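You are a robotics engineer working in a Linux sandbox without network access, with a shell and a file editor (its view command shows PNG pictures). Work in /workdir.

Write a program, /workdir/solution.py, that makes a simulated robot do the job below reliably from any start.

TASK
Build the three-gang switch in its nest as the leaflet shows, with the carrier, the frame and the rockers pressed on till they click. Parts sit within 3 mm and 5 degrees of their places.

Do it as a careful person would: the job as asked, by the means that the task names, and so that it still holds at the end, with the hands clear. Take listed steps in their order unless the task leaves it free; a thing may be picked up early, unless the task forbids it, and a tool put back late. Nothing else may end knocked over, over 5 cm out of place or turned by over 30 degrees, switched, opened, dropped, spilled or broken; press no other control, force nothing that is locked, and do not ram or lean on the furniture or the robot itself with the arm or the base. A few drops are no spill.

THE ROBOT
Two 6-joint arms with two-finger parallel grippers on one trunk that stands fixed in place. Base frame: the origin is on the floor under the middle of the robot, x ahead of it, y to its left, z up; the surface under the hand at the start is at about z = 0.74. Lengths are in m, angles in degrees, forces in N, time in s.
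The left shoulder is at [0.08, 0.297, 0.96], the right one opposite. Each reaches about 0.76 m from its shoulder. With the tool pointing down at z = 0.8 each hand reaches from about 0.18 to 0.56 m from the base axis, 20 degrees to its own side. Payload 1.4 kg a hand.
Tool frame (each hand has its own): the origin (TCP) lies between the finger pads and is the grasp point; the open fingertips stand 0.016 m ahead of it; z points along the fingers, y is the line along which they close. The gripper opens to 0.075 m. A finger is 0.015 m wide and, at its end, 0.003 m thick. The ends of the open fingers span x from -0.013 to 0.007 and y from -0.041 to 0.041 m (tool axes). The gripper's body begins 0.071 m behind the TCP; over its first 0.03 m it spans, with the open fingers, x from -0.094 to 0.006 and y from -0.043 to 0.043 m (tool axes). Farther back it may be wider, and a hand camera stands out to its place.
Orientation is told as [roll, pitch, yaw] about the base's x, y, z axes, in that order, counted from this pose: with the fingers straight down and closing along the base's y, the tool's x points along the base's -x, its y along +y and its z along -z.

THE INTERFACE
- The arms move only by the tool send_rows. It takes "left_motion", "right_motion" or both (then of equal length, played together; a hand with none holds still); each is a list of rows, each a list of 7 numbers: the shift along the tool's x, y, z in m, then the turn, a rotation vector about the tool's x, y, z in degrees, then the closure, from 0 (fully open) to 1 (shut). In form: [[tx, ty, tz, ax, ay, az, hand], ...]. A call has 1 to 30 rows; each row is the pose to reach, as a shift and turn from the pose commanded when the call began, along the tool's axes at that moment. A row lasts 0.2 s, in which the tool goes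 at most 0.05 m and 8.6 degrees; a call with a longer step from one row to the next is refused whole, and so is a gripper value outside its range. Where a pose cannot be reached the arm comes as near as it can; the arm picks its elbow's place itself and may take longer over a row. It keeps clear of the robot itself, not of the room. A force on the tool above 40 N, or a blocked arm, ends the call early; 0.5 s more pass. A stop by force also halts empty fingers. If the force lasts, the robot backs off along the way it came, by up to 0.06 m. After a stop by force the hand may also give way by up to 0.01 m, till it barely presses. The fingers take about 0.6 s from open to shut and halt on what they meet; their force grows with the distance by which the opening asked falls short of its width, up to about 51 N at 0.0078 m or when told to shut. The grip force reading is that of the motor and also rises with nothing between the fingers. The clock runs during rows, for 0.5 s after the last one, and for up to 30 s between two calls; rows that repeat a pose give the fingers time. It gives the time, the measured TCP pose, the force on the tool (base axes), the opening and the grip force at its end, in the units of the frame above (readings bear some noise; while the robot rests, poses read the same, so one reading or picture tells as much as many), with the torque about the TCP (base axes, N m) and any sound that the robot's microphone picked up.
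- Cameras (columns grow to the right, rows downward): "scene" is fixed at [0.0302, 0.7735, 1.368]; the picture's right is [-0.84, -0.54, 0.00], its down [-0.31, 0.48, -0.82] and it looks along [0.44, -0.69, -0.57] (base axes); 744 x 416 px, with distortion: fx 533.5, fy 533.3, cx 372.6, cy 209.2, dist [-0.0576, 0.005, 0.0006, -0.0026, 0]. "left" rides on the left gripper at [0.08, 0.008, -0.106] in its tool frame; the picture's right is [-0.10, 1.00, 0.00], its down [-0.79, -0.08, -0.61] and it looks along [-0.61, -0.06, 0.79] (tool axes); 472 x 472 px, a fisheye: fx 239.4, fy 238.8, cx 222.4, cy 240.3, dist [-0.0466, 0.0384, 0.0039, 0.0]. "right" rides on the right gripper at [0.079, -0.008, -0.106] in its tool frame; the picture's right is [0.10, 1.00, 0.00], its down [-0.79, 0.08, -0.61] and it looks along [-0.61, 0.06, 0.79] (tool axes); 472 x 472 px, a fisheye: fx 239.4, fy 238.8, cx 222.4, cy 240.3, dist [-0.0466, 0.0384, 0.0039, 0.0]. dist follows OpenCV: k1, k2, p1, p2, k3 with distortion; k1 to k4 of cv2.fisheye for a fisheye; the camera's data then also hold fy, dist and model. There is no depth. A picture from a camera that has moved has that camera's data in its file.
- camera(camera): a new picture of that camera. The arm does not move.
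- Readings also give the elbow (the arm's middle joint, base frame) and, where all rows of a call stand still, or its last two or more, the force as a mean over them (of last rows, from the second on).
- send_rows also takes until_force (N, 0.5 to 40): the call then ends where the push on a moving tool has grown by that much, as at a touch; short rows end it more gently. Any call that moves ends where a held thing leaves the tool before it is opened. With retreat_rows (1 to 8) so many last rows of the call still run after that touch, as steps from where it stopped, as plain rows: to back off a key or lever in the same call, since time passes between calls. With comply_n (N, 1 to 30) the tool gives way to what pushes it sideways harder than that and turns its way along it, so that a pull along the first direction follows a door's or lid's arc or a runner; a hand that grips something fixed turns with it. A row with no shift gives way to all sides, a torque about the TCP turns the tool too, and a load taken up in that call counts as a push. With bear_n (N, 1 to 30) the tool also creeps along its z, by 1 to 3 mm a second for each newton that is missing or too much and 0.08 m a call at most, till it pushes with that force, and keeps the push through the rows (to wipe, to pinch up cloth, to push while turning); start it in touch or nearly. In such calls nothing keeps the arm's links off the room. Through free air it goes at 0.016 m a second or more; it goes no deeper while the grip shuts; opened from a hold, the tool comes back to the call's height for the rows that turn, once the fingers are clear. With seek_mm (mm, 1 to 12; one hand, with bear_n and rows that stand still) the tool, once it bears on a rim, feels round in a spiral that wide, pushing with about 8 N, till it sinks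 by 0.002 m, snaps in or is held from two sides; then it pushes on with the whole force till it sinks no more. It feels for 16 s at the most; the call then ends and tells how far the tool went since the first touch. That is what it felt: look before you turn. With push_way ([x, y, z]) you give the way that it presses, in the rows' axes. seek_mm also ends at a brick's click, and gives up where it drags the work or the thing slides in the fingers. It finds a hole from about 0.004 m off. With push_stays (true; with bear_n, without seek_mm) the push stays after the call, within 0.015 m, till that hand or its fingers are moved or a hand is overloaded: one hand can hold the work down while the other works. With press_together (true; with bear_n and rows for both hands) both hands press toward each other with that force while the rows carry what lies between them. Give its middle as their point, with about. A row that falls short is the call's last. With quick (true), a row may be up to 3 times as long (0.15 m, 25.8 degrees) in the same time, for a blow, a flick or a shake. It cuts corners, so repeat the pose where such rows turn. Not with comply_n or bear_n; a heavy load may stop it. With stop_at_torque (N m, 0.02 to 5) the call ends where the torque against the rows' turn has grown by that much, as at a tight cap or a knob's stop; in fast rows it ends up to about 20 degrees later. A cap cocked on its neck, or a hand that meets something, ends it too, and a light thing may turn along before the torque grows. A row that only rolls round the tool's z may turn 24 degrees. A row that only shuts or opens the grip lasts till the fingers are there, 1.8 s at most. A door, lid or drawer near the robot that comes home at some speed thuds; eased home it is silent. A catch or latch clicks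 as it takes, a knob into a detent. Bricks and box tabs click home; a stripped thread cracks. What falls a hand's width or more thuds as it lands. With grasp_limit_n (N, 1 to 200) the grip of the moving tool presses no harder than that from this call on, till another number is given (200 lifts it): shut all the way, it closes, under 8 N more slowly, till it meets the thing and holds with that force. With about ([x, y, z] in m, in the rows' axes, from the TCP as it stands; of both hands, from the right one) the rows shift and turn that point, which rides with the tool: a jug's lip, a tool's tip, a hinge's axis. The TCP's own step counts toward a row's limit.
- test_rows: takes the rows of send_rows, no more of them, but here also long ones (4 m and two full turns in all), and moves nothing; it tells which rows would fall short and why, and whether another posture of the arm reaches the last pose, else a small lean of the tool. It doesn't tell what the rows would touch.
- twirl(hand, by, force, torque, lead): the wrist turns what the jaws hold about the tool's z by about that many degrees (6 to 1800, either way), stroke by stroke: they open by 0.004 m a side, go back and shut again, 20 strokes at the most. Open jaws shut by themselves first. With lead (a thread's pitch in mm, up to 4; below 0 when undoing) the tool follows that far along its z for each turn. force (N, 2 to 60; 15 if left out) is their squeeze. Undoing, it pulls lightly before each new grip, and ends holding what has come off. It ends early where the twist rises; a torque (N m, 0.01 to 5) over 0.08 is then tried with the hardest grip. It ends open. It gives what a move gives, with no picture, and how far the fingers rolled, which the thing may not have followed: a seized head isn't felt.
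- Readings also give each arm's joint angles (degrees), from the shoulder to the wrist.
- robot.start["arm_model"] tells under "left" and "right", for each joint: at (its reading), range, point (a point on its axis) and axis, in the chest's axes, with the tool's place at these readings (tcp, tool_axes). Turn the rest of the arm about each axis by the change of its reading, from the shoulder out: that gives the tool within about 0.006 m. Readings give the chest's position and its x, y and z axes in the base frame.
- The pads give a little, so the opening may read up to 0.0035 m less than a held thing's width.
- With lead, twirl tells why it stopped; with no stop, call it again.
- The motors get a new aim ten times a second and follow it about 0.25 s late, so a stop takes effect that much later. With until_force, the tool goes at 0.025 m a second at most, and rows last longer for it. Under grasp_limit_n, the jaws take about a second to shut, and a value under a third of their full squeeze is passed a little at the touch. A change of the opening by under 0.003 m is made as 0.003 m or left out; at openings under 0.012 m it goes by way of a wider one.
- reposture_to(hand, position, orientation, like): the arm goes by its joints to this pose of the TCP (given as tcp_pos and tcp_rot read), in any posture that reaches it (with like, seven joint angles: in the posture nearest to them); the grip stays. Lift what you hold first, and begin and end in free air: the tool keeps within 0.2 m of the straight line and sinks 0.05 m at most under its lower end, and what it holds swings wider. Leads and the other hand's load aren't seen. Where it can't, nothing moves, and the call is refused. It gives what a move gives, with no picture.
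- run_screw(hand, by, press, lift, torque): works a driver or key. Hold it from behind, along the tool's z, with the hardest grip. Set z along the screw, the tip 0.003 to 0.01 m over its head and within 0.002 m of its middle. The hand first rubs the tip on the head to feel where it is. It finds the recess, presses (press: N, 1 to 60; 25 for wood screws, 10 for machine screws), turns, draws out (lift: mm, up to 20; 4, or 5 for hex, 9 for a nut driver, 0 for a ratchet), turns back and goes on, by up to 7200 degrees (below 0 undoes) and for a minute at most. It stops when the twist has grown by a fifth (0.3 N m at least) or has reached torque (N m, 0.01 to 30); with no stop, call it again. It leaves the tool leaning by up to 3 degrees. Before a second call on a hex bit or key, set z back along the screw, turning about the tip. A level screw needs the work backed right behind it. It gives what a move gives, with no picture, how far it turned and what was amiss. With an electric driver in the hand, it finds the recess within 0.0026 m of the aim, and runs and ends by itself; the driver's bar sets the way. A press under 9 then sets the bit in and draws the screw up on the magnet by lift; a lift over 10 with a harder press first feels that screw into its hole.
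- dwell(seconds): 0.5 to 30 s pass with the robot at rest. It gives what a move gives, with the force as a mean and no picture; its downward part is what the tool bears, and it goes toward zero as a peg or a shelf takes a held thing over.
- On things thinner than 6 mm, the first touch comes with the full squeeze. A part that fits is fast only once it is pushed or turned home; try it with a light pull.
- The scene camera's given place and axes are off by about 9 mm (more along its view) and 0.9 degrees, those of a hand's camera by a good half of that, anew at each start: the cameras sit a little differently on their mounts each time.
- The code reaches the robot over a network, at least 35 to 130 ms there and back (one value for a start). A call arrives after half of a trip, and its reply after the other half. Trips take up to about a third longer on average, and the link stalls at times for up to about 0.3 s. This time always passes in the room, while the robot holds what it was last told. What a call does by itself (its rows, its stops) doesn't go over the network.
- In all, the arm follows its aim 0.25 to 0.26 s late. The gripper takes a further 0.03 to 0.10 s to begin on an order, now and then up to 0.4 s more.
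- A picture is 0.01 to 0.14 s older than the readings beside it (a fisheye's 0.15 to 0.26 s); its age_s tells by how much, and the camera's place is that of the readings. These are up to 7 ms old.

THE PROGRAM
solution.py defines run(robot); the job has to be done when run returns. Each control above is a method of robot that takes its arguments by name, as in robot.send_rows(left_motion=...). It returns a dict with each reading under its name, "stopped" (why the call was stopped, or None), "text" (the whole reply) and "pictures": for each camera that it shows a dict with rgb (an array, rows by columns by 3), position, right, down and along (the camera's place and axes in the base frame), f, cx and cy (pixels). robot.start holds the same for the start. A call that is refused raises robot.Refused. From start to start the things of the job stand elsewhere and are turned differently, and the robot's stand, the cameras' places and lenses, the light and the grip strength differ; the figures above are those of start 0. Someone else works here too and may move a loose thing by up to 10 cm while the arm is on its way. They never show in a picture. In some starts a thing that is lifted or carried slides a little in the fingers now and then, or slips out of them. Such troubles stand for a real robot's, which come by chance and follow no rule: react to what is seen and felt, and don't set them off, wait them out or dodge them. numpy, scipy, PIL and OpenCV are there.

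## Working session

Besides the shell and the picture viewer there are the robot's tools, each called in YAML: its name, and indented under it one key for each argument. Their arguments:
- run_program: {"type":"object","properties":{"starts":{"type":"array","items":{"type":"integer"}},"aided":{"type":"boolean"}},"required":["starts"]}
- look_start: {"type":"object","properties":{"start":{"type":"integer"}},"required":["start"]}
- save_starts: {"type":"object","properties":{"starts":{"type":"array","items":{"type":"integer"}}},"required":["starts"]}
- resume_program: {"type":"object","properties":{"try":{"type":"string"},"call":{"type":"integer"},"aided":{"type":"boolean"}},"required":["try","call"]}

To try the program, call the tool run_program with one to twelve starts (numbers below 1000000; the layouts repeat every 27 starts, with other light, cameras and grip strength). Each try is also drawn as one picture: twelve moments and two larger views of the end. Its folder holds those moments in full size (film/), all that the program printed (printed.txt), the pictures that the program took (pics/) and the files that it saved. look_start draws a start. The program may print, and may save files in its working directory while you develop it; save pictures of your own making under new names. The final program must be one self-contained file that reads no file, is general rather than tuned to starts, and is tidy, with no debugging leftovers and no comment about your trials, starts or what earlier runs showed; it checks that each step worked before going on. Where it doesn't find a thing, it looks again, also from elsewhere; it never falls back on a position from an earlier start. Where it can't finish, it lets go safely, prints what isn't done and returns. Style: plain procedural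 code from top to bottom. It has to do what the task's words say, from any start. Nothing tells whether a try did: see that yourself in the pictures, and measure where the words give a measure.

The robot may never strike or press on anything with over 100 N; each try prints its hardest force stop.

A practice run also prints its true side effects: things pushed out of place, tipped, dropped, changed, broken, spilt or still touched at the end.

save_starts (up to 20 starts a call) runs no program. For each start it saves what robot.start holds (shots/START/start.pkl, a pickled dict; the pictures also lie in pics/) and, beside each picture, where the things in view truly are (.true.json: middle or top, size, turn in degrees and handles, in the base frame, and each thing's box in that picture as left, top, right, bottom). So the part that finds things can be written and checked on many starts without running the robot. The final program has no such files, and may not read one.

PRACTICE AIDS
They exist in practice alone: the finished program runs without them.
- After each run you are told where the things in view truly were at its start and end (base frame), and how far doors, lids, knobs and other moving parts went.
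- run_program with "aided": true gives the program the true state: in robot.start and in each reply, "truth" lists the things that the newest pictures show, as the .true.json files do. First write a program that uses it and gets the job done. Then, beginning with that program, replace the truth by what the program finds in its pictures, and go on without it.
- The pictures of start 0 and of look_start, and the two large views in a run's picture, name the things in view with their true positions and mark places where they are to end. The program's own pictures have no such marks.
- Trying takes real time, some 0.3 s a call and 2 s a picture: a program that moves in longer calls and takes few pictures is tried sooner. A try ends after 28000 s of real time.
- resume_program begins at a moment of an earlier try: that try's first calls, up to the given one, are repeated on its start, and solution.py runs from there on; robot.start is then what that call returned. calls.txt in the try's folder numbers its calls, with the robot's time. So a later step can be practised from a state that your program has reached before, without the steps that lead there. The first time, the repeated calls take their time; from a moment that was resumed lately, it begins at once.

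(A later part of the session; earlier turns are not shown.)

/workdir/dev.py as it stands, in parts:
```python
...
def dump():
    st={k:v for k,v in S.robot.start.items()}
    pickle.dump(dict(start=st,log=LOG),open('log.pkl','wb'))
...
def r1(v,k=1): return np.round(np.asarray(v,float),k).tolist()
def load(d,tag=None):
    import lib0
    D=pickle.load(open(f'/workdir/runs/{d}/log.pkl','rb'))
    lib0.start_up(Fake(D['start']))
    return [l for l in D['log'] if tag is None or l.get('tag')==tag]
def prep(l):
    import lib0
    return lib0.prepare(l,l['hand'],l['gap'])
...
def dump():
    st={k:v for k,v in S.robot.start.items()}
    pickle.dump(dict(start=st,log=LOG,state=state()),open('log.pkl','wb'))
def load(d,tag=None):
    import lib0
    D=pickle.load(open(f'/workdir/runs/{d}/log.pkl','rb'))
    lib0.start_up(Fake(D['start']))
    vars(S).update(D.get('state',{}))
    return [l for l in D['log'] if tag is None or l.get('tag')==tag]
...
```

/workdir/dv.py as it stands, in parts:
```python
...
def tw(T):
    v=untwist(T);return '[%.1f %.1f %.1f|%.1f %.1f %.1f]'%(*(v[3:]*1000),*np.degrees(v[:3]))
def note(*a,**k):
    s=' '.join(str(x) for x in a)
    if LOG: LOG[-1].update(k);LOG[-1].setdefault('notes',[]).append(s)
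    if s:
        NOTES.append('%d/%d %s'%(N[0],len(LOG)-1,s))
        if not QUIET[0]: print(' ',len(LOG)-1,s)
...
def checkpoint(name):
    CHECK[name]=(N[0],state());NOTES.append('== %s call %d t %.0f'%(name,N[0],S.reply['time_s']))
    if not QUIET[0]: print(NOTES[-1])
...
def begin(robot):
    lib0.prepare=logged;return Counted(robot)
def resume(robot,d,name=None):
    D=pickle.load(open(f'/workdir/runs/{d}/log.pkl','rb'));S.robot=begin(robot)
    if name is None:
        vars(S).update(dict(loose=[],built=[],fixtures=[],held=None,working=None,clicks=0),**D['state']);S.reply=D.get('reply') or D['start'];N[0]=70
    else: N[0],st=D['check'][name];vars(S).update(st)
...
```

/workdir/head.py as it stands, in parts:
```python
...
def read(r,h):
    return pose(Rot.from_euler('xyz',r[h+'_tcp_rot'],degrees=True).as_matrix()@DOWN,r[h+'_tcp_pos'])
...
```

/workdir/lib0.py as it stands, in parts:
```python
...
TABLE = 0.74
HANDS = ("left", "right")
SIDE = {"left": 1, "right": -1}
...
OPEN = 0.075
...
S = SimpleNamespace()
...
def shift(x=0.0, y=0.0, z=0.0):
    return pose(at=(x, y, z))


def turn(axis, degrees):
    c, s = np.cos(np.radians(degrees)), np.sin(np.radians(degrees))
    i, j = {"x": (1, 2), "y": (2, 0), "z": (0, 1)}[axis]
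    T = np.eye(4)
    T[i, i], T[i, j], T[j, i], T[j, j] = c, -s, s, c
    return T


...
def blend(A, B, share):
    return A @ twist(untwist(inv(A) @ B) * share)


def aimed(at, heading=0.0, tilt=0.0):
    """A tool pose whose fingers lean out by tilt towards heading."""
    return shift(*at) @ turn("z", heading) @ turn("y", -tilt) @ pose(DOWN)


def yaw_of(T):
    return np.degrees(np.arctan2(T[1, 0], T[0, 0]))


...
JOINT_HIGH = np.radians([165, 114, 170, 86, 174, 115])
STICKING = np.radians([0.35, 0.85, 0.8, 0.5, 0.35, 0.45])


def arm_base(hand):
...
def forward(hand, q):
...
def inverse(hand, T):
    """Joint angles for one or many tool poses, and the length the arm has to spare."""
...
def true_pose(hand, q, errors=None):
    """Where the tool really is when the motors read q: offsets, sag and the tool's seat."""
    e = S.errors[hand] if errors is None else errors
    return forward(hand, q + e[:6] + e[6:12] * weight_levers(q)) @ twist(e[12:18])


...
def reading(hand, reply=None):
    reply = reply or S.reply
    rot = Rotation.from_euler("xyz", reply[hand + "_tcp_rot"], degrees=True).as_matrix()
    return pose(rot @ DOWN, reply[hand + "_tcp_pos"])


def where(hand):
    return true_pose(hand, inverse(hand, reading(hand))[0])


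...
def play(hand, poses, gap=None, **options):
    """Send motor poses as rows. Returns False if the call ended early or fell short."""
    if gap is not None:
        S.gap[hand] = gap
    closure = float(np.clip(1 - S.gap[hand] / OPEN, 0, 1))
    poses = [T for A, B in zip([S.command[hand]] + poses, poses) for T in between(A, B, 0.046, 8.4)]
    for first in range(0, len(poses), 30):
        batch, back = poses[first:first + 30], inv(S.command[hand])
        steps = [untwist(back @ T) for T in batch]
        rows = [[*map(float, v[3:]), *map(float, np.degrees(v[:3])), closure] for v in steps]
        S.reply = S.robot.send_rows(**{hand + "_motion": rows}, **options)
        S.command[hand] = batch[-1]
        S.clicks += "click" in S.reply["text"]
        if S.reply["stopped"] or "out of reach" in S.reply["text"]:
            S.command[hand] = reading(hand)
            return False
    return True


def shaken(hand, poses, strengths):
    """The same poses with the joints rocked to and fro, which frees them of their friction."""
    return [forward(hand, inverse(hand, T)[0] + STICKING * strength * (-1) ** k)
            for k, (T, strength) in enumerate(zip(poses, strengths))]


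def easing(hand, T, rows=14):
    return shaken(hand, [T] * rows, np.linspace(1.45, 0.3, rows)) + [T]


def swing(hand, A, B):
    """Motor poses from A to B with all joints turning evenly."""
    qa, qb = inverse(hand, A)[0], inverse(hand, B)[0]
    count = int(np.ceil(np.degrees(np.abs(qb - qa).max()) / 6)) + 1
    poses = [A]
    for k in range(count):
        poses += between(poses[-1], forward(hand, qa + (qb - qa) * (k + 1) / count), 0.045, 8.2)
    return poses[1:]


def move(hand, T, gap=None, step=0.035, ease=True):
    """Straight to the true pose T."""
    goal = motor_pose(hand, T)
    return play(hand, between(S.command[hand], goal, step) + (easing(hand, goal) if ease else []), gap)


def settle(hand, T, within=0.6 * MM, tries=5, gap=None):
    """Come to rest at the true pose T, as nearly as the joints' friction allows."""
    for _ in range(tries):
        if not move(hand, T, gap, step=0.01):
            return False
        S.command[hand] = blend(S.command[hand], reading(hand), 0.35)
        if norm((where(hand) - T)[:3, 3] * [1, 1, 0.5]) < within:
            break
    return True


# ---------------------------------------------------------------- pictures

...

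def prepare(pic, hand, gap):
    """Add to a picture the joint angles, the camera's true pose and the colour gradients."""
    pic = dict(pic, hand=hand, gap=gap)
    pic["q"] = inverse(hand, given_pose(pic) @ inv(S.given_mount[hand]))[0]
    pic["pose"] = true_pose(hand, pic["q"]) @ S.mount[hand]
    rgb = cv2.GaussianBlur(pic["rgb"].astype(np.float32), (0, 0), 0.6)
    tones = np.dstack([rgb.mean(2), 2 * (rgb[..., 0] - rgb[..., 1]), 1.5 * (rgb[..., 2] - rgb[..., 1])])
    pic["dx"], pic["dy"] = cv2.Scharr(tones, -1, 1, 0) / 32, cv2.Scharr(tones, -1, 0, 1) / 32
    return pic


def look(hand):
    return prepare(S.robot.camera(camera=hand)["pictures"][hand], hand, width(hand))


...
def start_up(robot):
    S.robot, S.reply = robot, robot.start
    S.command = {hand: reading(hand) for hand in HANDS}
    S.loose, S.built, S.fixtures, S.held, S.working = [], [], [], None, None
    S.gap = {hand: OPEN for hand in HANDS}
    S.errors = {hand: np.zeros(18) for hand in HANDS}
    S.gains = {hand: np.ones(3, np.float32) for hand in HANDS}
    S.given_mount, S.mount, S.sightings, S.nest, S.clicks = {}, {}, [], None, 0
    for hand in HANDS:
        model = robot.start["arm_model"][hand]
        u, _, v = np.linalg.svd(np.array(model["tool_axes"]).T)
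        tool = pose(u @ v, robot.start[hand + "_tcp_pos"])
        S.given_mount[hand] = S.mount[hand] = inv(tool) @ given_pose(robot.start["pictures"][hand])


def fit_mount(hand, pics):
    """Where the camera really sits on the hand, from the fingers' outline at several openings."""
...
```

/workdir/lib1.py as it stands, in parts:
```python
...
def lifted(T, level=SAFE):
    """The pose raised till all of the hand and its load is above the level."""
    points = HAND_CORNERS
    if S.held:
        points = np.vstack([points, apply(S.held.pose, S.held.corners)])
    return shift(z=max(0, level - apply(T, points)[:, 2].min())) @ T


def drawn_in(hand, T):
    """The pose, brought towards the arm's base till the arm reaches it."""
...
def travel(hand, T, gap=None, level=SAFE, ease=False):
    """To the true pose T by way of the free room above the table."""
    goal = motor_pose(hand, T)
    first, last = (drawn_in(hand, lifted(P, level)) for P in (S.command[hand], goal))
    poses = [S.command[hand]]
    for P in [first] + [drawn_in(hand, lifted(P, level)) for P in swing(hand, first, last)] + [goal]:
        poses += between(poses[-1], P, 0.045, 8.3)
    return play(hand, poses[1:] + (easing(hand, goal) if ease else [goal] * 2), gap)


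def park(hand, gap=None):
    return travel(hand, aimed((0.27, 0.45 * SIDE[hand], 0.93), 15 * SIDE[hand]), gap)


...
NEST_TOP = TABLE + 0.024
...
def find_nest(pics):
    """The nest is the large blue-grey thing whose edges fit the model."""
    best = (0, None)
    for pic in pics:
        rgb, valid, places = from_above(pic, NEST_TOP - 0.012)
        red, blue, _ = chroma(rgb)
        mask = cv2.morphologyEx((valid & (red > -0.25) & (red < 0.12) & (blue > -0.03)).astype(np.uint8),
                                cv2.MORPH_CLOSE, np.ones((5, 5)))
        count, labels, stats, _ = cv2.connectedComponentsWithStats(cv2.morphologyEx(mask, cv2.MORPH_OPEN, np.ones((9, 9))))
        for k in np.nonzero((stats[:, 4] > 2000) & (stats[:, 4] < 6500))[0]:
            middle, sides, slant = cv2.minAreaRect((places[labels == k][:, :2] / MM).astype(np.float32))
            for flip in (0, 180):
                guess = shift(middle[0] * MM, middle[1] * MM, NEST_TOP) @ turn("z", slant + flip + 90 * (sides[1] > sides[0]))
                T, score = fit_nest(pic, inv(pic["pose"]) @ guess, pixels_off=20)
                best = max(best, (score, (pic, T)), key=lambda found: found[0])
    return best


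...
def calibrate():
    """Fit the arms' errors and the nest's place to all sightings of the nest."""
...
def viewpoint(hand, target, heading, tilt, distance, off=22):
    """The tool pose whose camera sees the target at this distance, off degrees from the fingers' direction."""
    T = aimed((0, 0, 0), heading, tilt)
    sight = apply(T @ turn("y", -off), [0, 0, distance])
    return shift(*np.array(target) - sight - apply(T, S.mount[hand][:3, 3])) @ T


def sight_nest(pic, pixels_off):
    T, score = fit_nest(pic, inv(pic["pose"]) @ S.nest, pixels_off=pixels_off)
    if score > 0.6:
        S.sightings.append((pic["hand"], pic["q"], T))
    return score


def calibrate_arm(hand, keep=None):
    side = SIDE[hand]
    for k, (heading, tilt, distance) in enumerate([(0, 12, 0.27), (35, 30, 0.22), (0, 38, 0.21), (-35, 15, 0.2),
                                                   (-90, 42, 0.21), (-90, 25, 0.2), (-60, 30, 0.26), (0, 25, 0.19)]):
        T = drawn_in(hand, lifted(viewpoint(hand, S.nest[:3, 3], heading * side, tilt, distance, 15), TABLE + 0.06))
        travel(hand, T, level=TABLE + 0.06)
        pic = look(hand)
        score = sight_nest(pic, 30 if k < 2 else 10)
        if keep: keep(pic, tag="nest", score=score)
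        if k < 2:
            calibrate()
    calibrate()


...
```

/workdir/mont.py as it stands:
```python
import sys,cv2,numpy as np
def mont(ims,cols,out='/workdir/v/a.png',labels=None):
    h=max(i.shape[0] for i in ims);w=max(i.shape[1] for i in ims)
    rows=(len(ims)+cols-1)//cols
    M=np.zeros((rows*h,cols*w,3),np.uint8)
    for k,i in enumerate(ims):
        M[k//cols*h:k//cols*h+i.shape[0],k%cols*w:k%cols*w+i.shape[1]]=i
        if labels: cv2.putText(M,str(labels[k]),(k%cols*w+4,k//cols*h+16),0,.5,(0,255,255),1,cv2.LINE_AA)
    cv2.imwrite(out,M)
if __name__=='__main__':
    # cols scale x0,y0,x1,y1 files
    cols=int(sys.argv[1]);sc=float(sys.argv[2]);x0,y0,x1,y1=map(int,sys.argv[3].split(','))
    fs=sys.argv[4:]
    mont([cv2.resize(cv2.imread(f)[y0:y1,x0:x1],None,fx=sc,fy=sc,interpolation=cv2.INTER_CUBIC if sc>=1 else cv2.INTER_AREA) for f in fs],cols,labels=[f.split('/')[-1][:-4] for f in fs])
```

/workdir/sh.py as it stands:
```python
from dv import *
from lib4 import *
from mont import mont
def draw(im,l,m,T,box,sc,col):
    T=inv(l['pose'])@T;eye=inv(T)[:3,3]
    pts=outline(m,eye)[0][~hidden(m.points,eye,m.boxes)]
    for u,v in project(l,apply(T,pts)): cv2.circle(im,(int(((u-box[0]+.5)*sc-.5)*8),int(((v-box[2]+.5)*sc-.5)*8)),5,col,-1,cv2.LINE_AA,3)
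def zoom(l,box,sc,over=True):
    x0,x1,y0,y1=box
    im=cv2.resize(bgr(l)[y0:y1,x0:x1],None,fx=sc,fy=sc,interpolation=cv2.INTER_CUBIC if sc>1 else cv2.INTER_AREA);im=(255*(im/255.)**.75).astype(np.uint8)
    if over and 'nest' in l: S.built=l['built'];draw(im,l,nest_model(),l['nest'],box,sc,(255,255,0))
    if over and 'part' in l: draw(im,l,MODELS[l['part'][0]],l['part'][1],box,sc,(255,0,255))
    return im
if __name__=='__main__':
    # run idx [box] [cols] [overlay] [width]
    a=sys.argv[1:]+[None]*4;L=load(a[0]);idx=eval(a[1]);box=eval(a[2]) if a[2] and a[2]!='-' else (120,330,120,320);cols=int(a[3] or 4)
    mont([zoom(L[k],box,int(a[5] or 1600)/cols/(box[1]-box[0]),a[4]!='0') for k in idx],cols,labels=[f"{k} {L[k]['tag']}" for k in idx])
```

View /workdir/v/a.png

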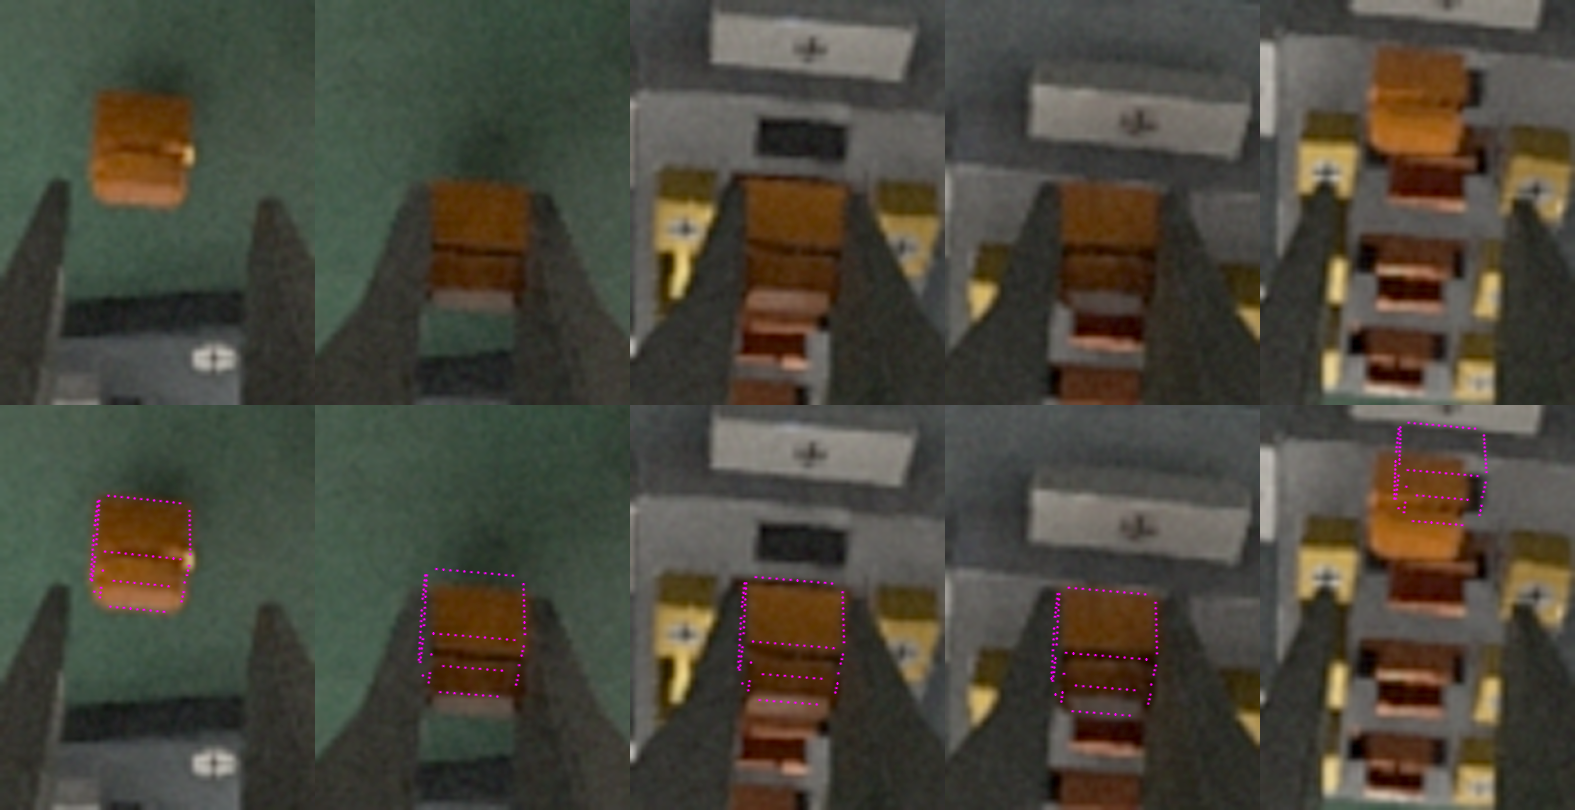

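```bash
cd /workdir
cat > t17.py <<'E'
from sh import *
import dev,pickle
# make calibrated survey sets out of the old runs
for s in(5,18,13,7,10,23):
    L=dev.load(f'009_start{s}')
    print(s,[(l.get('tag'),l['hand'][0]) for l in L][:20] if s==5 else '')
    for h in HANDS: S.mount[h]=fit_mount(h,[prep(l) for l in L if l.get('tag')=='finger' and l['hand']==h])[1]
    P=[prep(l) for l in L if l.get('tag')!='finger']
    sc,(pic,T)=find_nest(P[:8]);N=pic['pose']@T;S.nest=shift(*N[:2,3],NEST_TOP)@turn('z',yaw_of(N))
    for rep in range(2):
        S.sightings=[]
        for p in P:
            p=prep(p)
            if norm(p['pose'][:3,3]-S.nest[:3,3])<.36: sight_nest(p,30 if rep==0 else 10)
        calibrate()
    print(len(S.sightings),r1(S.nest[:2,3],3))
    pickle.dump(dict(log=[{k:v for k,v in prep(p).items() if k not in('dx','dy','balanced')} for p in P],state={k:v for k,v in vars(S).items() if k not in('robot','reply')}),open(f'sv{s}.pkl','wb'))
E
time python t17.py
```

```text
5 [('survey', 'l'), ('survey', 'l'), ('survey', 'l'), ('survey', 'l'), ('finger', 'l'), ('finger', 'l'), ('finger', 'l'), ('survey', 'r'), ('survey', 'r'), ('survey', 'r'), ('survey', 'r'), ('finger', 'r'), ('finger', 'r'), ('finger', 'r')]
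2 [0.523, 0.078]
18 
2 [0.521, 0.025]
13 
2 [0.535, 0.072]
7 
2 [0.569, -0.031]
10 
2 [0.521, -0.064]
23 
2 [0.522, 0.03]
real	0m17.540s
user	0m17.466s
sys	0m0.284s
```

```bash
cd /workdir; rm sv*.pkl; python - <<'E'
s=open('lib0.py').read()
s=s.replace('''        S.clicks += "click" in S.reply["text"]
        if S.reply["stopped"] or "out of reach" in S.reply["text"]:
            S.command[hand] = reading(hand)
            return False
''','''        S.clicks += "snap" in S.reply["text"] or "click" in S.reply["text"]
        if S.reply["stopped"] or "out of reach" in S.reply["text"]:
            S.command[hand], S.rests[hand] = reading(hand), 0
            return False
''')
i,j=s.index('def shaken'),s.index('def swing')
s=s[:i]+'''def easing(hand, T, rows=16):
    """Rows that rock the joints to and fro about T, ever less, which frees them of their friction."""
    q = inverse(hand, T)[0] - CREEP
    return [forward(hand, q + STICKING * strength * (-1) ** k)
            for k, strength in enumerate(np.r_[np.linspace(1.9, 0.4, rows), 0])]


'''+s[j:]
s=s.replace('''STICKING = np.radians([0.35, 0.85, 0.8, 0.5, 0.35, 0.45])
''','''STICKING = np.radians([0.35, 0.85, 0.8, 0.5, 0.35, 0.45])
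CREEP = np.radians([0, 0.12, 0, 0.03, 0, 0])
''')
i,j=s.index('def settle'),s.index('# ---------------------------------------------------------------- pictures')
s=s[:i]+'''def settle(hand, T, within, tries):
    """Come to rest at the true pose T, as nearly as the joints' friction allows; within counts along the room's axes."""
    for attempt in range(tries):
        if not move(hand, T, step=0.01):
            return False
        if norm((where(hand) - T)[:3, 3] / within) < 1 + 0.15 * attempt:
            break
    return True


'''+s[j:]
s=s.replace('''    pic["pose"] = true_pose(hand, pic["q"]) @ S.mount[hand]
''','''    pic["pose"] = camera_pose(pic)
''')
s=s.replace('''def prepare(pic''','''def camera_pose(pic):
    return true_pose(pic["hand"], pic["q"]) @ S.mount[pic["hand"]]


def prepare(pic''')
s=s.replace('''    S.gap = {hand: OPEN for hand in HANDS}
''','''    S.gap = {hand: OPEN for hand in HANDS}
    S.rests = {hand: 30 for hand in HANDS}
''')
open('lib0.py','w').write(s)
s=open('lib1.py').read()
s=s.replace('''    return play(hand, poses[1:] + (easing(hand, goal) if ease else [goal] * 2), gap)
''','''    if not play(hand, poses[1:] + (easing(hand, goal) if ease else [goal] * 2), gap):
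        return False
    # A stop leaves the commanded pose unknown; the places where the arm comes to rest tell it anew.
    while S.rests[hand] < 4 and play(hand, easing(hand, goal)):
        S.rests[hand] += 1
        S.command[hand] = blend(S.command[hand], reading(hand), 1 / S.rests[hand])
    return True
''')
i=s.index('def calibrate_arm')
s=s[:i]+'''def calibrate_arm(hand):
    """Look at the nest from many sides. Returns the pictures."""
    pics = []
    for heading, tilt, distance in [(0, 12, 0.27), (35, 30, 0.22), (0, 38, 0.21), (-35, 15, 0.2),
                                    (-90, 42, 0.21), (-90, 25, 0.2), (-60, 30, 0.26), (0, 25, 0.19)]:
        T = viewpoint(hand, S.nest[:3, 3], heading * SIDE[hand], tilt, distance, 15)
        travel(hand, drawn_in(hand, lifted(T, TABLE + 0.06)), level=TABLE + 0.06)
        pics.append(look(hand))
        score = sight_nest(pics[-1], 30 if len(pics) < 3 else 10)
        note("nest %.2f" % score)
        if len(pics) < 3:
            calibrate()
    calibrate()
    return pics


def overview(hand, aside=0.0):
    """Pictures of this arm's half of the table."""
    pics = []
    for x, y, tilt in [(0.44, 0.47, 15), (0.57, 0.48, 27), (0.6, 0.28, 27), (0.53, 0.08, 24), (0.42, 0.12, 15)]:
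        travel(hand, drawn_in(hand, aimed((x - abs(aside), y * SIDE[hand] + aside, 0.92), 0, tilt)), OPEN)
        pics.append(look(hand))
    return pics


def calibrate_camera(hand):
    for aside in (0, -0.08, 0.06):
        pics = []
        for gap in (0.075, 0.045, 0.015):
            travel(hand, aimed((0.3 - abs(aside), (0.42 + aside) * SIDE[hand], 0.88), 0, -20), gap)
            play(hand, [S.command[hand]] * 2)
            pics.append(look(hand))
        score, S.mount[hand] = fit_mount(hand, pics)
        note("mount %.2f" % score, tw(inv(S.given_mount[hand]) @ S.mount[hand]))
        if score > 0.65:
            return


def get_ready():
    """Find the nest and learn the errors of the cameras and arms. Returns pictures of the whole table."""
    pics = []
    for hand in HANDS:
        park(hand)
    for hand in HANDS:
        calibrate_camera(hand)
        for aside in (0, -0.05, 0.05):
            pics += overview(hand, aside)
            if S.nest is None:
                score, T = find_nest(pics[-5:])
                S.nest = shift(*T[:2, 3], NEST_TOP) @ turn("z", yaw_of(T)) if score > 0.55 else None
            if S.nest is not None:
                break
        else:
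            return []
        pics += calibrate_arm(hand)
        park(hand)
    return [dict(pic, pose=camera_pose(pic)) for pic in pics]
'''
s=s.replace('''    best = (0, None)
    for pic in pics:
        rgb, valid''','''    best = (0, np.eye(4))
    for pic in pics:
        rgb, valid''').replace("(score, (pic, T))","(score, pic[\"pose\"] @ T)")
open('lib1.py','w').write(s)
s=open('dv.py').read()
s=s.replace("working=None,clicks=0)","working=None,clicks=0,rests=dict(left=30,right=30))")
open('dv.py','w').write(s)
E
cat > solution.py <<'E'
import sys;sys.path.insert(0,'/workdir')
from dv import *
from lib4 import *
def run(robot):
  try:
    QUIET[0]=True
    start_up(begin(robot));get_ready();checkpoint('ready')
    m=calibrate()[36:].reshape(-1,6);print(len(m),r1(np.sqrt((m**2).mean(0))),r1(S.nest[:2,3],3),[n.split(' ',1)[1] for n in NOTES if 'mount' in n])
  finally: dump()
E
```

```text
(no output)
```

run_program:
  starts: [56,57,58,61,64,65,68,72,74,77]

```text
start 56: the program ran to its end; ended at 129 s after 74 calls; force stops 0; side effects: none; picture: runs/026_start56/film.png
truly, at the start (base frame, m): common bar middle [0.553, 0.157, 0.749], turned 162.0 degrees; neon lamp block middle [0.632, 0.235, 0.749], turned -19.0 degrees; screw terminal middle [0.539, -0.143, 0.749], turned -109.0 degrees; seesaw contact middle [0.691, -0.13, 0.749], turned 8.0 degrees; plunger toggle middle [0.616, 0.081, 0.753], turned 13.0 degrees; screw terminal middle [0.635, -0.045, 0.749], turned -168.0 degrees; seesaw contact middle [0.471, 0.194, 0.749], turned -98.0 degrees; plunger toggle middle [0.345, -0.078, 0.753], turned 72.0 degrees; screw terminal middle [0.581, -0.017, 0.749], turned -54.0 degrees; seesaw contact middle [0.384, 0.107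, 0.749], turned 65.0 degrees; plunger toggle middle [0.633, 0.148, 0.753], turned 171.0 degrees; toggle carrier middle [0.552, 0.412, 0.749], turned -38.0 degrees; gold frame middle [0.367, -0.237, 0.744], turned -68.0 degrees; white rocker middle [0.634, -0.317, 0.746], turned 27.0 degrees; white rocker middle [0.384, 0.055, 0.746], turned -161.0 degrees; white rocker middle [0.436, -0.121, 0.746], turned -179.0 degrees
truly, at the end (base frame, m): common bar middle [0.553, 0.157, 0.749], turned 162.0 degrees; neon lamp block middle [0.632, 0.235, 0.749], turned -19.0 degrees; screw terminal middle [0.539, -0.143, 0.749], turned -109.0 degrees; seesaw contact middle [0.691, -0.13, 0.749], turned 8.0 degrees; plunger toggle middle [0.616, 0.081, 0.753], turned 13.0 degrees; screw terminal middle [0.635, -0.045, 0.749], turned -168.0 degrees; seesaw contact middle [0.471, 0.194, 0.749], turned -98.0 degrees; plunger toggle middle [0.345, -0.078, 0.753], turned 72.0 degrees; screw terminal middle [0.581, -0.017, 0.749], turned -54.0 degrees; seesaw contact middle [0.384, 0.107, 0.749], turned 65.0 degrees; plunger toggle middle [0.633, 0.148, 0.753], turned 171.0 degrees; toggle carrier middle [0.552, 0.412, 0.749], turned -38.0 degrees; gold frame middle [0.367, -0.237, 0.744], turned -68.0 degrees; white rocker middle [0.634, -0.317, 0.746], turned 27.0 degrees; white rocker middle [0.384, 0.055, 0.746], turned -161.0 degrees; white rocker middle [0.436, -0.121, 0.746], turned -179.0 degrees
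16 [0.4, 0.3, 0.5, 1.1, 0.9, 0.5] [0.511, 0.027] ['mount 0.85 [-0.7 -0.9 -1.4|0.4 0.7 0.3]', 'mount 0.82 [1.8 3.6 3.7|0.5 0.1 0.1]']

start 57: the program ran to its end; ended at 120 s after 74 calls; force stops 0; side effects: none; picture: runs/026_start57/film.png
truly, at the start (base frame, m): common bar middle [0.637, 0.178, 0.749], turned 55.0 degrees; neon lamp block middle [0.401, 0.364, 0.749], turned -104.0 degrees; screw terminal middle [0.701, 0.189, 0.749], turned -71.0 degrees; seesaw contact middle [0.28, 0.157, 0.749], turned -72.0 degrees; plunger toggle middle [0.402, 0.053, 0.753], turned -6.0 degrees; screw terminal middle [0.588, 0.18, 0.749], turned -103.0 degrees; seesaw contact middle [0.29, 0.272, 0.749], turned 16.0 degrees; plunger toggle middle [0.398, 0.174, 0.753], turned -80.0 degrees; screw terminal middle [0.646, 0.113, 0.749], turned -33.0 degrees; seesaw contact middle [0.507, 0.266, 0.749], turned 78.0 degrees; plunger toggle middle [0.552, -0.019, 0.753], turned -6.0 degrees; toggle carrier middle [0.674, 0.531, 0.749], turned -62.0 degrees; gold frame middle [0.545, -0.348, 0.751], turned 162.0 degrees; white rocker middle [0.697, -0.122, 0.746], turned 105.0 degrees; white rocker middle [0.335, -0.108, 0.746], turned -124.0 degrees; white rocker middle [0.511, -0.364, 0.746], turned -160.0 degrees
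truly, at the end (base frame, m): common bar middle [0.637, 0.178, 0.749], turned 55.0 degrees; neon lamp block middle [0.401, 0.364, 0.749], turned -104.0 degrees; screw terminal middle [0.701, 0.189, 0.749], turned -71.0 degrees; seesaw contact middle [0.28, 0.157, 0.749], turned -72.0 degrees; plunger toggle middle [0.402, 0.053, 0.753], turned -6.0 degrees; screw terminal middle [0.588, 0.18, 0.749], turned -103.0 degrees; plunger toggle middle [0.398, 0.174, 0.753], turned -80.0 degrees; screw terminal middle [0.646, 0.113, 0.749], turned -33.0 degrees; seesaw contact middle [0.507, 0.266, 0.749], turned 78.0 degrees; plunger toggle middle [0.552, -0.019, 0.753], turned -6.0 degrees; toggle carrier middle [0.674, 0.531, 0.749], turned -62.0 degrees; gold frame middle [0.545, -0.348, 0.751], turned 162.0 degrees; white rocker middle [0.697, -0.122, 0.746], turned 105.0 degrees; white rocker middle [0.335, -0.108, 0.746], turned -124.0 degrees; white rocker middle [0.511, -0.364, 0.746], turned -160.0 degrees; frame rest middle [0.508, -0.22, 0.747], turned -90.0 degrees
16 [0.4, 0.4, 0.4, 1.1, 0.8, 0.4] [0.521, 0.118] ['mount 0.85 [1.4 2.9 -7.9|0.4 0.7 -0.2]', 'mount 0.79 [3.3 -0.1 6.0|0.5 -0.1 0.0]']

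start 58: the program ran to its end; ended at 122 s after 74 calls; force stops 0; side effects: none; picture: runs/026_start58/film.png
truly, at the start (base frame, m): common bar middle [0.449, 0.249, 0.749], turned 148.0 degrees; neon lamp block middle [0.636, 0.212, 0.749], turned 53.0 degrees; screw terminal middle [0.51, -0.217, 0.749], turned 179.0 degrees; seesaw contact middle [0.684, 0.173, 0.749], turned -12.0 degrees; plunger toggle middle [0.685, -0.286, 0.753], turned -141.0 degrees; screw terminal middle [0.339, 0.274, 0.749], turned 77.0 degrees; seesaw contact middle [0.453, 0.192, 0.749], turned 129.0 degrees; plunger toggle middle [0.701, -0.24, 0.753], turned 26.0 degrees; screw terminal middle [0.685, 0.209, 0.749], turned -57.0 degrees; seesaw contact middle [0.406, 0.128, 0.749], turned 93.0 degrees; plunger toggle middle [0.446, -0.129, 0.753], turned -16.0 degrees; toggle carrier middle [0.553, 0.289, 0.749], turned 69.0 degrees; gold frame middle [0.293, -0.22, 0.744], turned 39.0 degrees; white rocker middle [0.375, 0.054, 0.746], turned 119.0 degrees; white rocker middle [0.584, 0.159, 0.746], turned 61.0 degrees; white rocker middle [0.324, -0.02, 0.746], turned 35.0 degrees
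truly, at the end (base frame, m): common bar middle [0.449, 0.249, 0.749], turned 148.0 degrees; neon lamp block middle [0.636, 0.212, 0.749], turned 53.0 degrees; screw terminal middle [0.51, -0.217, 0.749], turned 179.0 degrees; seesaw contact middle [0.684, 0.173, 0.749], turned -12.0 degrees; plunger toggle middle [0.685, -0.286, 0.753], turned -141.0 degrees; seesaw contact middle [0.453, 0.192, 0.749], turned 129.0 degrees; plunger toggle middle [0.701, -0.24, 0.753], turned 26.0 degrees; screw terminal middle [0.685, 0.209, 0.749], turned -57.0 degrees; seesaw contact middle [0.406, 0.128, 0.749], turned 93.0 degrees; plunger toggle middle [0.446, -0.129, 0.753], turned -16.0 degrees; toggle carrier middle [0.553, 0.289, 0.749], turned 69.0 degrees; gold frame middle [0.293, -0.22, 0.744], turned 39.0 degrees; white rocker middle [0.375, 0.054, 0.746], turned 119.0 degrees; white rocker middle [0.584, 0.159, 0.746], turned 61.0 degrees; white rocker middle [0.324, -0.02, 0.746], turned 35.0 degrees; frame rest middle [0.508, -0.32, 0.747], turned -90.0 degrees
16 [0.4, 0.4, 0.6, 1.2, 1.0, 0.4] [0.525, 0.026] ['mount 0.83 [3.6 -1.0 6.1|0.6 1.1 -0.2]', 'mount 0.89 [5.0 -1.3 1.2|0.2 -0.2 0.4]']

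start 61: the program ran to its end; ended at 120 s after 74 calls; force stops 0; side effects: none; picture: runs/026_start61/film.png
truly, at the start (base frame, m): common bar middle [0.541, -0.176, 0.749], turned 13.0 degrees; neon lamp block middle [0.518, 0.325, 0.749], turned -22.0 degrees; screw terminal middle [0.568, 0.084, 0.749], turned 122.0 degrees; seesaw contact middle [0.487, 0.363, 0.749], turned 57.0 degrees; plunger toggle middle [0.348, -0.039, 0.753], turned 118.0 degrees; screw terminal middle [0.6, 0.28, 0.749], turned -100.0 degrees; seesaw contact middle [0.512, 0.208, 0.749], turned 93.0 degrees; plunger toggle middle [0.731, -0.028, 0.753], turned 124.0 degrees; screw terminal middle [0.669, 0.154, 0.749], turned -42.0 degrees; seesaw contact middle [0.602, 0.238, 0.749], turned -146.0 degrees; plunger toggle middle [0.395, -0.016, 0.753], turned 38.0 degrees; toggle carrier middle [0.521, 0.45, 0.749], turned -20.0 degrees; gold frame middle [0.56, -0.274, 0.744], turned -128.0 degrees; white rocker middle [0.475, -0.114, 0.746], turned 173.0 degrees; white rocker middle [0.434, 0.063, 0.746], turned -49.0 degrees; white rocker middle [0.494, 0.116, 0.746], turned 8.0 degrees
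truly, at the end (base frame, m): common bar middle [0.541, -0.176, 0.749], turned 13.0 degrees; neon lamp block middle [0.518, 0.325, 0.749], turned -22.0 degrees; screw terminal middle [0.568, 0.084, 0.749], turned 122.0 degrees; seesaw contact middle [0.487, 0.363, 0.749], turned 57.0 degrees; plunger toggle middle [0.348, -0.039, 0.753], turned 118.0 degrees; screw terminal middle [0.6, 0.28, 0.749], turned -100.0 degrees; seesaw contact middle [0.512, 0.208, 0.749], turned 93.0 degrees; plunger toggle middle [0.731, -0.028, 0.753], turned 124.0 degrees; screw terminal middle [0.669, 0.154, 0.749], turned -42.0 degrees; seesaw contact middle [0.602, 0.238, 0.749], turned -146.0 degrees; plunger toggle middle [0.395, -0.016, 0.753], turned 38.0 degrees; toggle carrier middle [0.521, 0.45, 0.749], turned -20.0 degrees; gold frame middle [0.56, -0.274, 0.744], turned -128.0 degrees; white rocker middle [0.475, -0.114, 0.746], turned 173.0 degrees; white rocker middle [0.434, 0.063, 0.746], turned -49.0 degrees; white rocker middle [0.494, 0.116, 0.746], turned 8.0 degrees
16 [0.4, 0.3, 0.7, 1.7, 1.0, 1.1] [0.569, -0.036] ['mount 0.87 [-1.8 1.5 0.7|-0.1 0.8 -0.7]', 'mount 0.88 [4.6 -6.0 5.3|0.8 0.5 -0.0]']

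start 64: the program ran to its end; ended at 121 s after 74 calls; force stops 0; side effects: none; picture: runs/026_start64/film.png
truly, at the start (base frame, m): common bar middle [0.527, 0.095, 0.749], turned 73.0 degrees; neon lamp block middle [0.646, 0.279, 0.749], turned 164.0 degrees; screw terminal middle [0.588, 0.291, 0.749], turned -17.0 degrees; seesaw contact middle [0.351, -0.134, 0.749], turned 30.0 degrees; plunger toggle middle [0.376, -0.069, 0.753], turned 161.0 degrees; screw terminal middle [0.5, 0.261, 0.749], turned 109.0 degrees; seesaw contact middle [0.479, 0.042, 0.749], turned 30.0 degrees; plunger toggle middle [0.393, -0.257, 0.753], turned 139.0 degrees; screw terminal middle [0.597, 0.067, 0.749], turned 168.0 degrees; seesaw contact middle [0.385, 0.176, 0.749], turned -59.0 degrees; plunger toggle middle [0.539, -0.187, 0.753], turned 156.0 degrees; toggle carrier middle [0.663, 0.129, 0.749], turned -99.0 degrees; gold frame middle [0.559, -0.489, 0.752], turned -106.0 degrees; white rocker middle [0.682, -0.041, 0.746], turned -41.0 degrees; white rocker middle [0.609, -0.079, 0.746], turned 127.0 degrees; white rocker middle [0.471, -0.255, 0.746], turned 69.0 degrees
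truly, at the end (base frame, m): common bar middle [0.527, 0.095, 0.749], turned 73.0 degrees; neon lamp block middle [0.646, 0.279, 0.749], turned 164.0 degrees; screw terminal middle [0.588, 0.291, 0.749], turned -17.0 degrees; seesaw contact middle [0.351, -0.134, 0.749], turned 30.0 degrees; plunger toggle middle [0.376, -0.069, 0.753], turned 161.0 degrees; screw terminal middle [0.5, 0.261, 0.749], turned 109.0 degrees; seesaw contact middle [0.479, 0.042, 0.749], turned 30.0 degrees; plunger toggle middle [0.393, -0.257, 0.753], turned 139.0 degrees; screw terminal middle [0.597, 0.067, 0.749], turned 168.0 degrees; seesaw contact middle [0.385, 0.176, 0.749], turned -59.0 degrees; plunger toggle middle [0.539, -0.187, 0.753], turned 156.0 degrees; toggle carrier middle [0.663, 0.129, 0.749], turned -99.0 degrees; gold frame middle [0.559, -0.489, 0.752], turned -106.0 degrees; white rocker middle [0.682, -0.041, 0.746], turned -41.0 degrees; white rocker middle [0.609, -0.079, 0.746], turned 127.0 degrees; white rocker middle [0.471, -0.255, 0.746], turned 69.0 degrees
16 [0.4, 0.4, 0.5, 1.2, 0.8, 0.5] [0.517, -0.062] ['mount 0.85 [1.4 6.6 8.5|0.3 -0.0 -0.3]', 'mount 0.84 [1.7 -7.7 7.3|0.8 -0.1 -0.5]']

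start 65: the program ran to its end; ended at 122 s after 74 calls; force stops 0; side effects: none; picture: runs/026_start65/film.png
truly, at the start (base frame, m): common bar middle [0.727, 0.365, 0.749], turned 128.0 degrees; neon lamp block middle [0.314, 0.462, 0.749], turned 52.0 degrees; screw terminal middle [0.406, 0.138, 0.749], turned 110.0 degrees; seesaw contact middle [0.469, 0.252, 0.749], turned 75.0 degrees; plunger toggle middle [0.546, -0.102, 0.753], turned 128.0 degrees; screw terminal middle [0.705, 0.04, 0.749], turned -143.0 degrees; seesaw contact middle [0.368, 0.323, 0.749], turned 53.0 degrees; plunger toggle middle [0.413, -0.095, 0.753], turned 130.0 degrees; screw terminal middle [0.327, 0.251, 0.749], turned -165.0 degrees; seesaw contact middle [0.386, 0.017, 0.749], turned -145.0 degrees; plunger toggle middle [0.601, 0.115, 0.753], turned 0.0 degrees; toggle carrier middle [0.616, 0.236, 0.749], turned 173.0 degrees; gold frame middle [0.54, -0.327, 0.754], turned -123.0 degrees; white rocker middle [0.621, 0.042, 0.746], turned -73.0 degrees; white rocker middle [0.664, 0.156, 0.746], turned 25.0 degrees; white rocker middle [0.473, -0.054, 0.746], turned 24.0 degrees
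truly, at the end (base frame, m): common bar middle [0.727, 0.365, 0.749], turned 128.0 degrees; neon lamp block middle [0.314, 0.462, 0.749], turned 52.0 degrees; screw terminal middle [0.406, 0.138, 0.749], turned 110.0 degrees; seesaw contact middle [0.469, 0.252, 0.749], turned 75.0 degrees; plunger toggle middle [0.546, -0.102, 0.753], turned 128.0 degrees; screw terminal middle [0.705, 0.04, 0.749], turned -143.0 degrees; seesaw contact middle [0.368, 0.323, 0.749], turned 53.0 degrees; plunger toggle middle [0.413, -0.095, 0.753], turned 130.0 degrees; seesaw contact middle [0.386, 0.017, 0.749], turned -145.0 degrees; plunger toggle middle [0.601, 0.115, 0.753], turned 0.0 degrees; toggle carrier middle [0.616, 0.236, 0.749], turned 173.0 degrees; gold frame middle [0.54, -0.327, 0.754], turned -123.0 degrees; white rocker middle [0.621, 0.042, 0.746], turned -73.0 degrees; white rocker middle [0.664, 0.156, 0.746], turned 25.0 degrees; white rocker middle [0.473, -0.054, 0.746], turned 24.0 degrees; frame rest middle [0.55, -0.292, 0.747], turned -92.0 degrees
16 [0.4, 0.4, 0.5, 1.2, 0.7, 0.4] [0.512, 0.077] ['mount 0.74 [-1.5 2.6 9.5|-0.0 0.3 -0.3]', 'mount 0.88 [0.3 -5.0 -1.1|0.4 -0.1 0.3]']

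start 68: the program ran to its end; ended at 122 s after 74 calls; force stops 0; side effects: none; picture: runs/026_start68/film.png
truly, at the start (base frame, m): common bar middle [0.354, 0.291, 0.749], turned 168.0 degrees; neon lamp block middle [0.562, 0.252, 0.749], turned 12.0 degrees; screw terminal middle [0.62, 0.284, 0.749], turned 158.0 degrees; seesaw contact middle [0.448, 0.173, 0.749], turned 164.0 degrees; plunger toggle middle [0.52, -0.187, 0.753], turned 141.0 degrees; screw terminal middle [0.344, 0.134, 0.749], turned 70.0 degrees; seesaw contact middle [0.397, 0.057, 0.749], turned 3.0 degrees; plunger toggle middle [0.479, -0.052, 0.753], turned -18.0 degrees; screw terminal middle [0.578, 0.302, 0.749], turned 169.0 degrees; seesaw contact middle [0.39, 0.191, 0.749], turned 156.0 degrees; plunger toggle middle [0.49, -0.098, 0.753], turned -20.0 degrees; toggle carrier middle [0.636, 0.188, 0.749], turned -113.0 degrees; gold frame middle [0.59, -0.375, 0.758], turned 7.0 degrees; white rocker middle [0.528, 0.193, 0.746], turned 81.0 degrees; white rocker middle [0.36, -0.102, 0.746], turned -89.0 degrees; white rocker middle [0.672, 0.036, 0.746], turned 30.0 degrees
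truly, at the end (base frame, m): common bar middle [0.354, 0.291, 0.749], turned 168.0 degrees; neon lamp block middle [0.562, 0.252, 0.749], turned 12.0 degrees; screw terminal middle [0.62, 0.284, 0.749], turned 158.0 degrees; seesaw contact middle [0.448, 0.173, 0.749], turned 164.0 degrees; plunger toggle middle [0.52, -0.187, 0.753], turned 141.0 degrees; screw terminal middle [0.344, 0.134, 0.749], turned 70.0 degrees; seesaw contact middle [0.397, 0.057, 0.749], turned 3.0 degrees; plunger toggle middle [0.479, -0.052, 0.753], turned -18.0 degrees; screw terminal middle [0.578, 0.302, 0.749], turned 169.0 degrees; seesaw contact middle [0.39, 0.191, 0.749], turned 156.0 degrees; plunger toggle middle [0.49, -0.098, 0.753], turned -20.0 degrees; toggle carrier middle [0.636, 0.188, 0.749], turned -113.0 degrees; gold frame middle [0.59, -0.375, 0.758], turned 7.0 degrees; white rocker middle [0.528, 0.193, 0.746], turned 81.0 degrees; white rocker middle [0.36, -0.102, 0.746], turned -89.0 degrees; white rocker middle [0.672, 0.036, 0.746], turned 30.0 degrees
16 [0.4, 0.5, 0.6, 1.2, 1.0, 0.6] [0.512, 0.037] ['mount 0.77 [1.0 0.8 -0.7|-0.2 0.9 0.2]', 'mount 0.85 [-1.9 1.3 3.3|0.2 -0.2 -0.0]']

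start 72: the program ran to its end; ended at 125 s after 74 calls; force stops 0; side effects: none; picture: runs/026_start72/film.png
truly, at the start (base frame, m): common bar middle [0.498, 0.199, 0.749], turned 39.0 degrees; neon lamp block middle [0.425, 0.092, 0.749], turned -15.0 degrees; screw terminal middle [0.488, 0.373, 0.749], turned 169.0 degrees; seesaw contact middle [0.352, -0.023, 0.749], turned 143.0 degrees; plunger toggle middle [0.65, -0.013, 0.753], turned 17.0 degrees; screw terminal middle [0.541, 0.411, 0.749], turned -100.0 degrees; seesaw contact middle [0.613, 0.186, 0.749], turned -31.0 degrees; plunger toggle middle [0.387, -0.088, 0.753], turned -50.0 degrees; screw terminal middle [0.588, -0.064, 0.749], turned -15.0 degrees; seesaw contact middle [0.439, 0.272, 0.749], turned 119.0 degrees; plunger toggle middle [0.625, -0.279, 0.753], turned -160.0 degrees; toggle carrier middle [0.399, 0.18, 0.749], turned -85.0 degrees; gold frame middle [0.512, -0.213, 0.744], turned -140.0 degrees; white rocker middle [0.376, 0.021, 0.746], turned -89.0 degrees; white rocker middle [0.739, -0.214, 0.746], turned -38.0 degrees; white rocker middle [0.531, -0.107, 0.746], turned 128.0 degrees
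truly, at the end (base frame, m): common bar middle [0.498, 0.199, 0.749], turned 39.0 degrees; neon lamp block middle [0.425, 0.092, 0.749], turned -15.0 degrees; screw terminal middle [0.488, 0.373, 0.749], turned 169.0 degrees; seesaw contact middle [0.352, -0.023, 0.749], turned 143.0 degrees; plunger toggle middle [0.65, -0.013, 0.753], turned 17.0 degrees; screw terminal middle [0.541, 0.411, 0.749], turned -100.0 degrees; seesaw contact middle [0.613, 0.186, 0.749], turned -31.0 degrees; plunger toggle middle [0.387, -0.088, 0.753], turned -50.0 degrees; screw terminal middle [0.588, -0.064, 0.749], turned -15.0 degrees; seesaw contact middle [0.439, 0.272, 0.749], turned 119.0 degrees; plunger toggle middle [0.625, -0.279, 0.753], turned -160.0 degrees; toggle carrier middle [0.399, 0.18, 0.749], turned -85.0 degrees; gold frame middle [0.512, -0.213, 0.744], turned -140.0 degrees; white rocker middle [0.376, 0.021, 0.746], turned -89.0 degrees; white rocker middle [0.739, -0.214, 0.746], turned -38.0 degrees; white rocker middle [0.531, -0.107, 0.746], turned 128.0 degrees
16 [0.8, 0.6, 0.6, 1.5, 1.5, 1.8] [0.517, 0.024] ['mount 0.83 [-0.0 0.8 4.4|0.6 0.5 0.2]', 'mount 0.84 [0.8 -5.2 4.2|0.1 -0.0 0.2]']

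start 74: the program ran to its end; ended at 121 s after 74 calls; force stops 0; side effects: none; picture: runs/026_start74/film.png
truly, at the start (base frame, m): common bar middle [0.506, 0.239, 0.749], turned -45.0 degrees; neon lamp block middle [0.37, 0.074, 0.749], turned -100.0 degrees; screw terminal middle [0.401, 0.039, 0.749], turned 113.0 degrees; seesaw contact middle [0.436, 0.034, 0.749], turned 11.0 degrees; plunger toggle middle [0.708, -0.011, 0.753], turned -33.0 degrees; screw terminal middle [0.581, 0.116, 0.749], turned -122.0 degrees; seesaw contact middle [0.647, 0.107, 0.749], turned 63.0 degrees; plunger toggle middle [0.618, -0.018, 0.753], turned -33.0 degrees; screw terminal middle [0.498, 0.331, 0.749], turned 115.0 degrees; seesaw contact middle [0.459, 0.128, 0.749], turned 101.0 degrees; plunger toggle middle [0.712, -0.327, 0.753], turned -8.0 degrees; toggle carrier middle [0.54, 0.447, 0.749], turned 165.0 degrees; gold frame middle [0.341, -0.294, 0.744], turned -164.0 degrees; white rocker middle [0.272, -0.09, 0.746], turned -179.0 degrees; white rocker middle [0.367, -0.03, 0.746], turned 165.0 degrees; white rocker middle [0.523, -0.139, 0.746], turned -177.0 degrees
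truly, at the end (base frame, m): common bar middle [0.506, 0.239, 0.749], turned -45.0 degrees; neon lamp block middle [0.37, 0.074, 0.749], turned -100.0 degrees; screw terminal middle [0.401, 0.039, 0.749], turned 113.0 degrees; seesaw contact middle [0.436, 0.034, 0.749], turned 11.0 degrees; plunger toggle middle [0.708, -0.011, 0.753], turned -33.0 degrees; screw terminal middle [0.581, 0.116, 0.749], turned -122.0 degrees; seesaw contact middle [0.647, 0.107, 0.749], turned 63.0 degrees; plunger toggle middle [0.618, -0.018, 0.753], turned -33.0 degrees; screw terminal middle [0.498, 0.331, 0.749], turned 115.0 degrees; seesaw contact middle [0.459, 0.128, 0.749], turned 101.0 degrees; plunger toggle middle [0.712, -0.327, 0.753], turned -8.0 degrees; toggle carrier middle [0.54, 0.447, 0.749], turned 165.0 degrees; gold frame middle [0.341, -0.294, 0.744], turned -164.0 degrees; white rocker middle [0.272, -0.09, 0.746], turned -179.0 degrees; white rocker middle [0.367, -0.03, 0.746], turned 165.0 degrees; white rocker middle [0.523, -0.139, 0.746], turned -177.0 degrees
16 [0.4, 0.4, 0.5, 1.1, 1.0, 0.5] [0.517, 0.032] ['mount 0.83 [0.8 -2.0 8.4|0.5 0.9 -0.1]', 'mount 0.84 [4.7 4.2 -11.1|0.6 -0.1 0.1]']

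start 77: the program ran to its end; ended at 124 s after 74 calls; force stops 0; side effects: none; picture: runs/026_start77/film.png
truly, at the start (base frame, m): common bar middle [0.436, 0.296, 0.749], turned 30.0 degrees; neon lamp block middle [0.537, 0.203, 0.749], turned 29.0 degrees; screw terminal middle [0.627, 0.057, 0.749], turned 27.0 degrees; seesaw contact middle [0.69, 0.075, 0.749], turned -121.0 degrees; plunger toggle middle [0.394, -0.3, 0.753], turned -31.0 degrees; screw terminal middle [0.593, 0.193, 0.749], turned 95.0 degrees; seesaw contact middle [0.496, 0.174, 0.749], turned 37.0 degrees; plunger toggle middle [0.689, -0.142, 0.753], turned -107.0 degrees; screw terminal middle [0.363, 0.325, 0.749], turned 27.0 degrees; seesaw contact middle [0.288, 0.103, 0.749], turned -137.0 degrees; plunger toggle middle [0.6, 0.149, 0.753], turned -49.0 degrees; toggle carrier middle [0.616, 0.369, 0.749], turned -164.0 degrees; gold frame middle [0.476, -0.439, 0.744], turned 147.0 degrees; white rocker middle [0.784, -0.242, 0.746], turned -75.0 degrees; white rocker middle [0.417, 0.069, 0.746], turned 72.0 degrees; white rocker middle [0.402, -0.068, 0.746], turned 94.0 degrees
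truly, at the end (base frame, m): common bar middle [0.436, 0.296, 0.749], turned 30.0 degrees; neon lamp block middle [0.537, 0.203, 0.749], turned 29.0 degrees; screw terminal middle [0.627, 0.057, 0.749], turned 27.0 degrees; seesaw contact middle [0.69, 0.075, 0.749], turned -121.0 degrees; plunger toggle middle [0.394, -0.3, 0.753], turned -31.0 degrees; screw terminal middle [0.593, 0.193, 0.749], turned 95.0 degrees; seesaw contact middle [0.496, 0.174, 0.749], turned 37.0 degrees; plunger toggle middle [0.689, -0.142, 0.753], turned -107.0 degrees; screw terminal middle [0.363, 0.325, 0.749], turned 27.0 degrees; seesaw contact middle [0.288, 0.103, 0.749], turned -137.0 degrees; plunger toggle middle [0.6, 0.149, 0.753], turned -49.0 degrees; toggle carrier middle [0.616, 0.369, 0.749], turned -164.0 degrees; gold frame middle [0.476, -0.439, 0.744], turned 147.0 degrees; white rocker middle [0.784, -0.242, 0.746], turned -75.0 degrees; white rocker middle [0.417, 0.069, 0.746], turned 72.0 degrees; white rocker middle [0.402, -0.068, 0.746], turned 94.0 degrees
16 [0.4, 0.4, 0.6, 1.2, 0.9, 0.6] [0.517, 0.034] ['mount 0.83 [-0.1 0.6 6.8|-0.1 0.7 0.1]', 'mount 0.87 [0.8 -5.4 3.4|0.8 0.1 -0.3]']
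```

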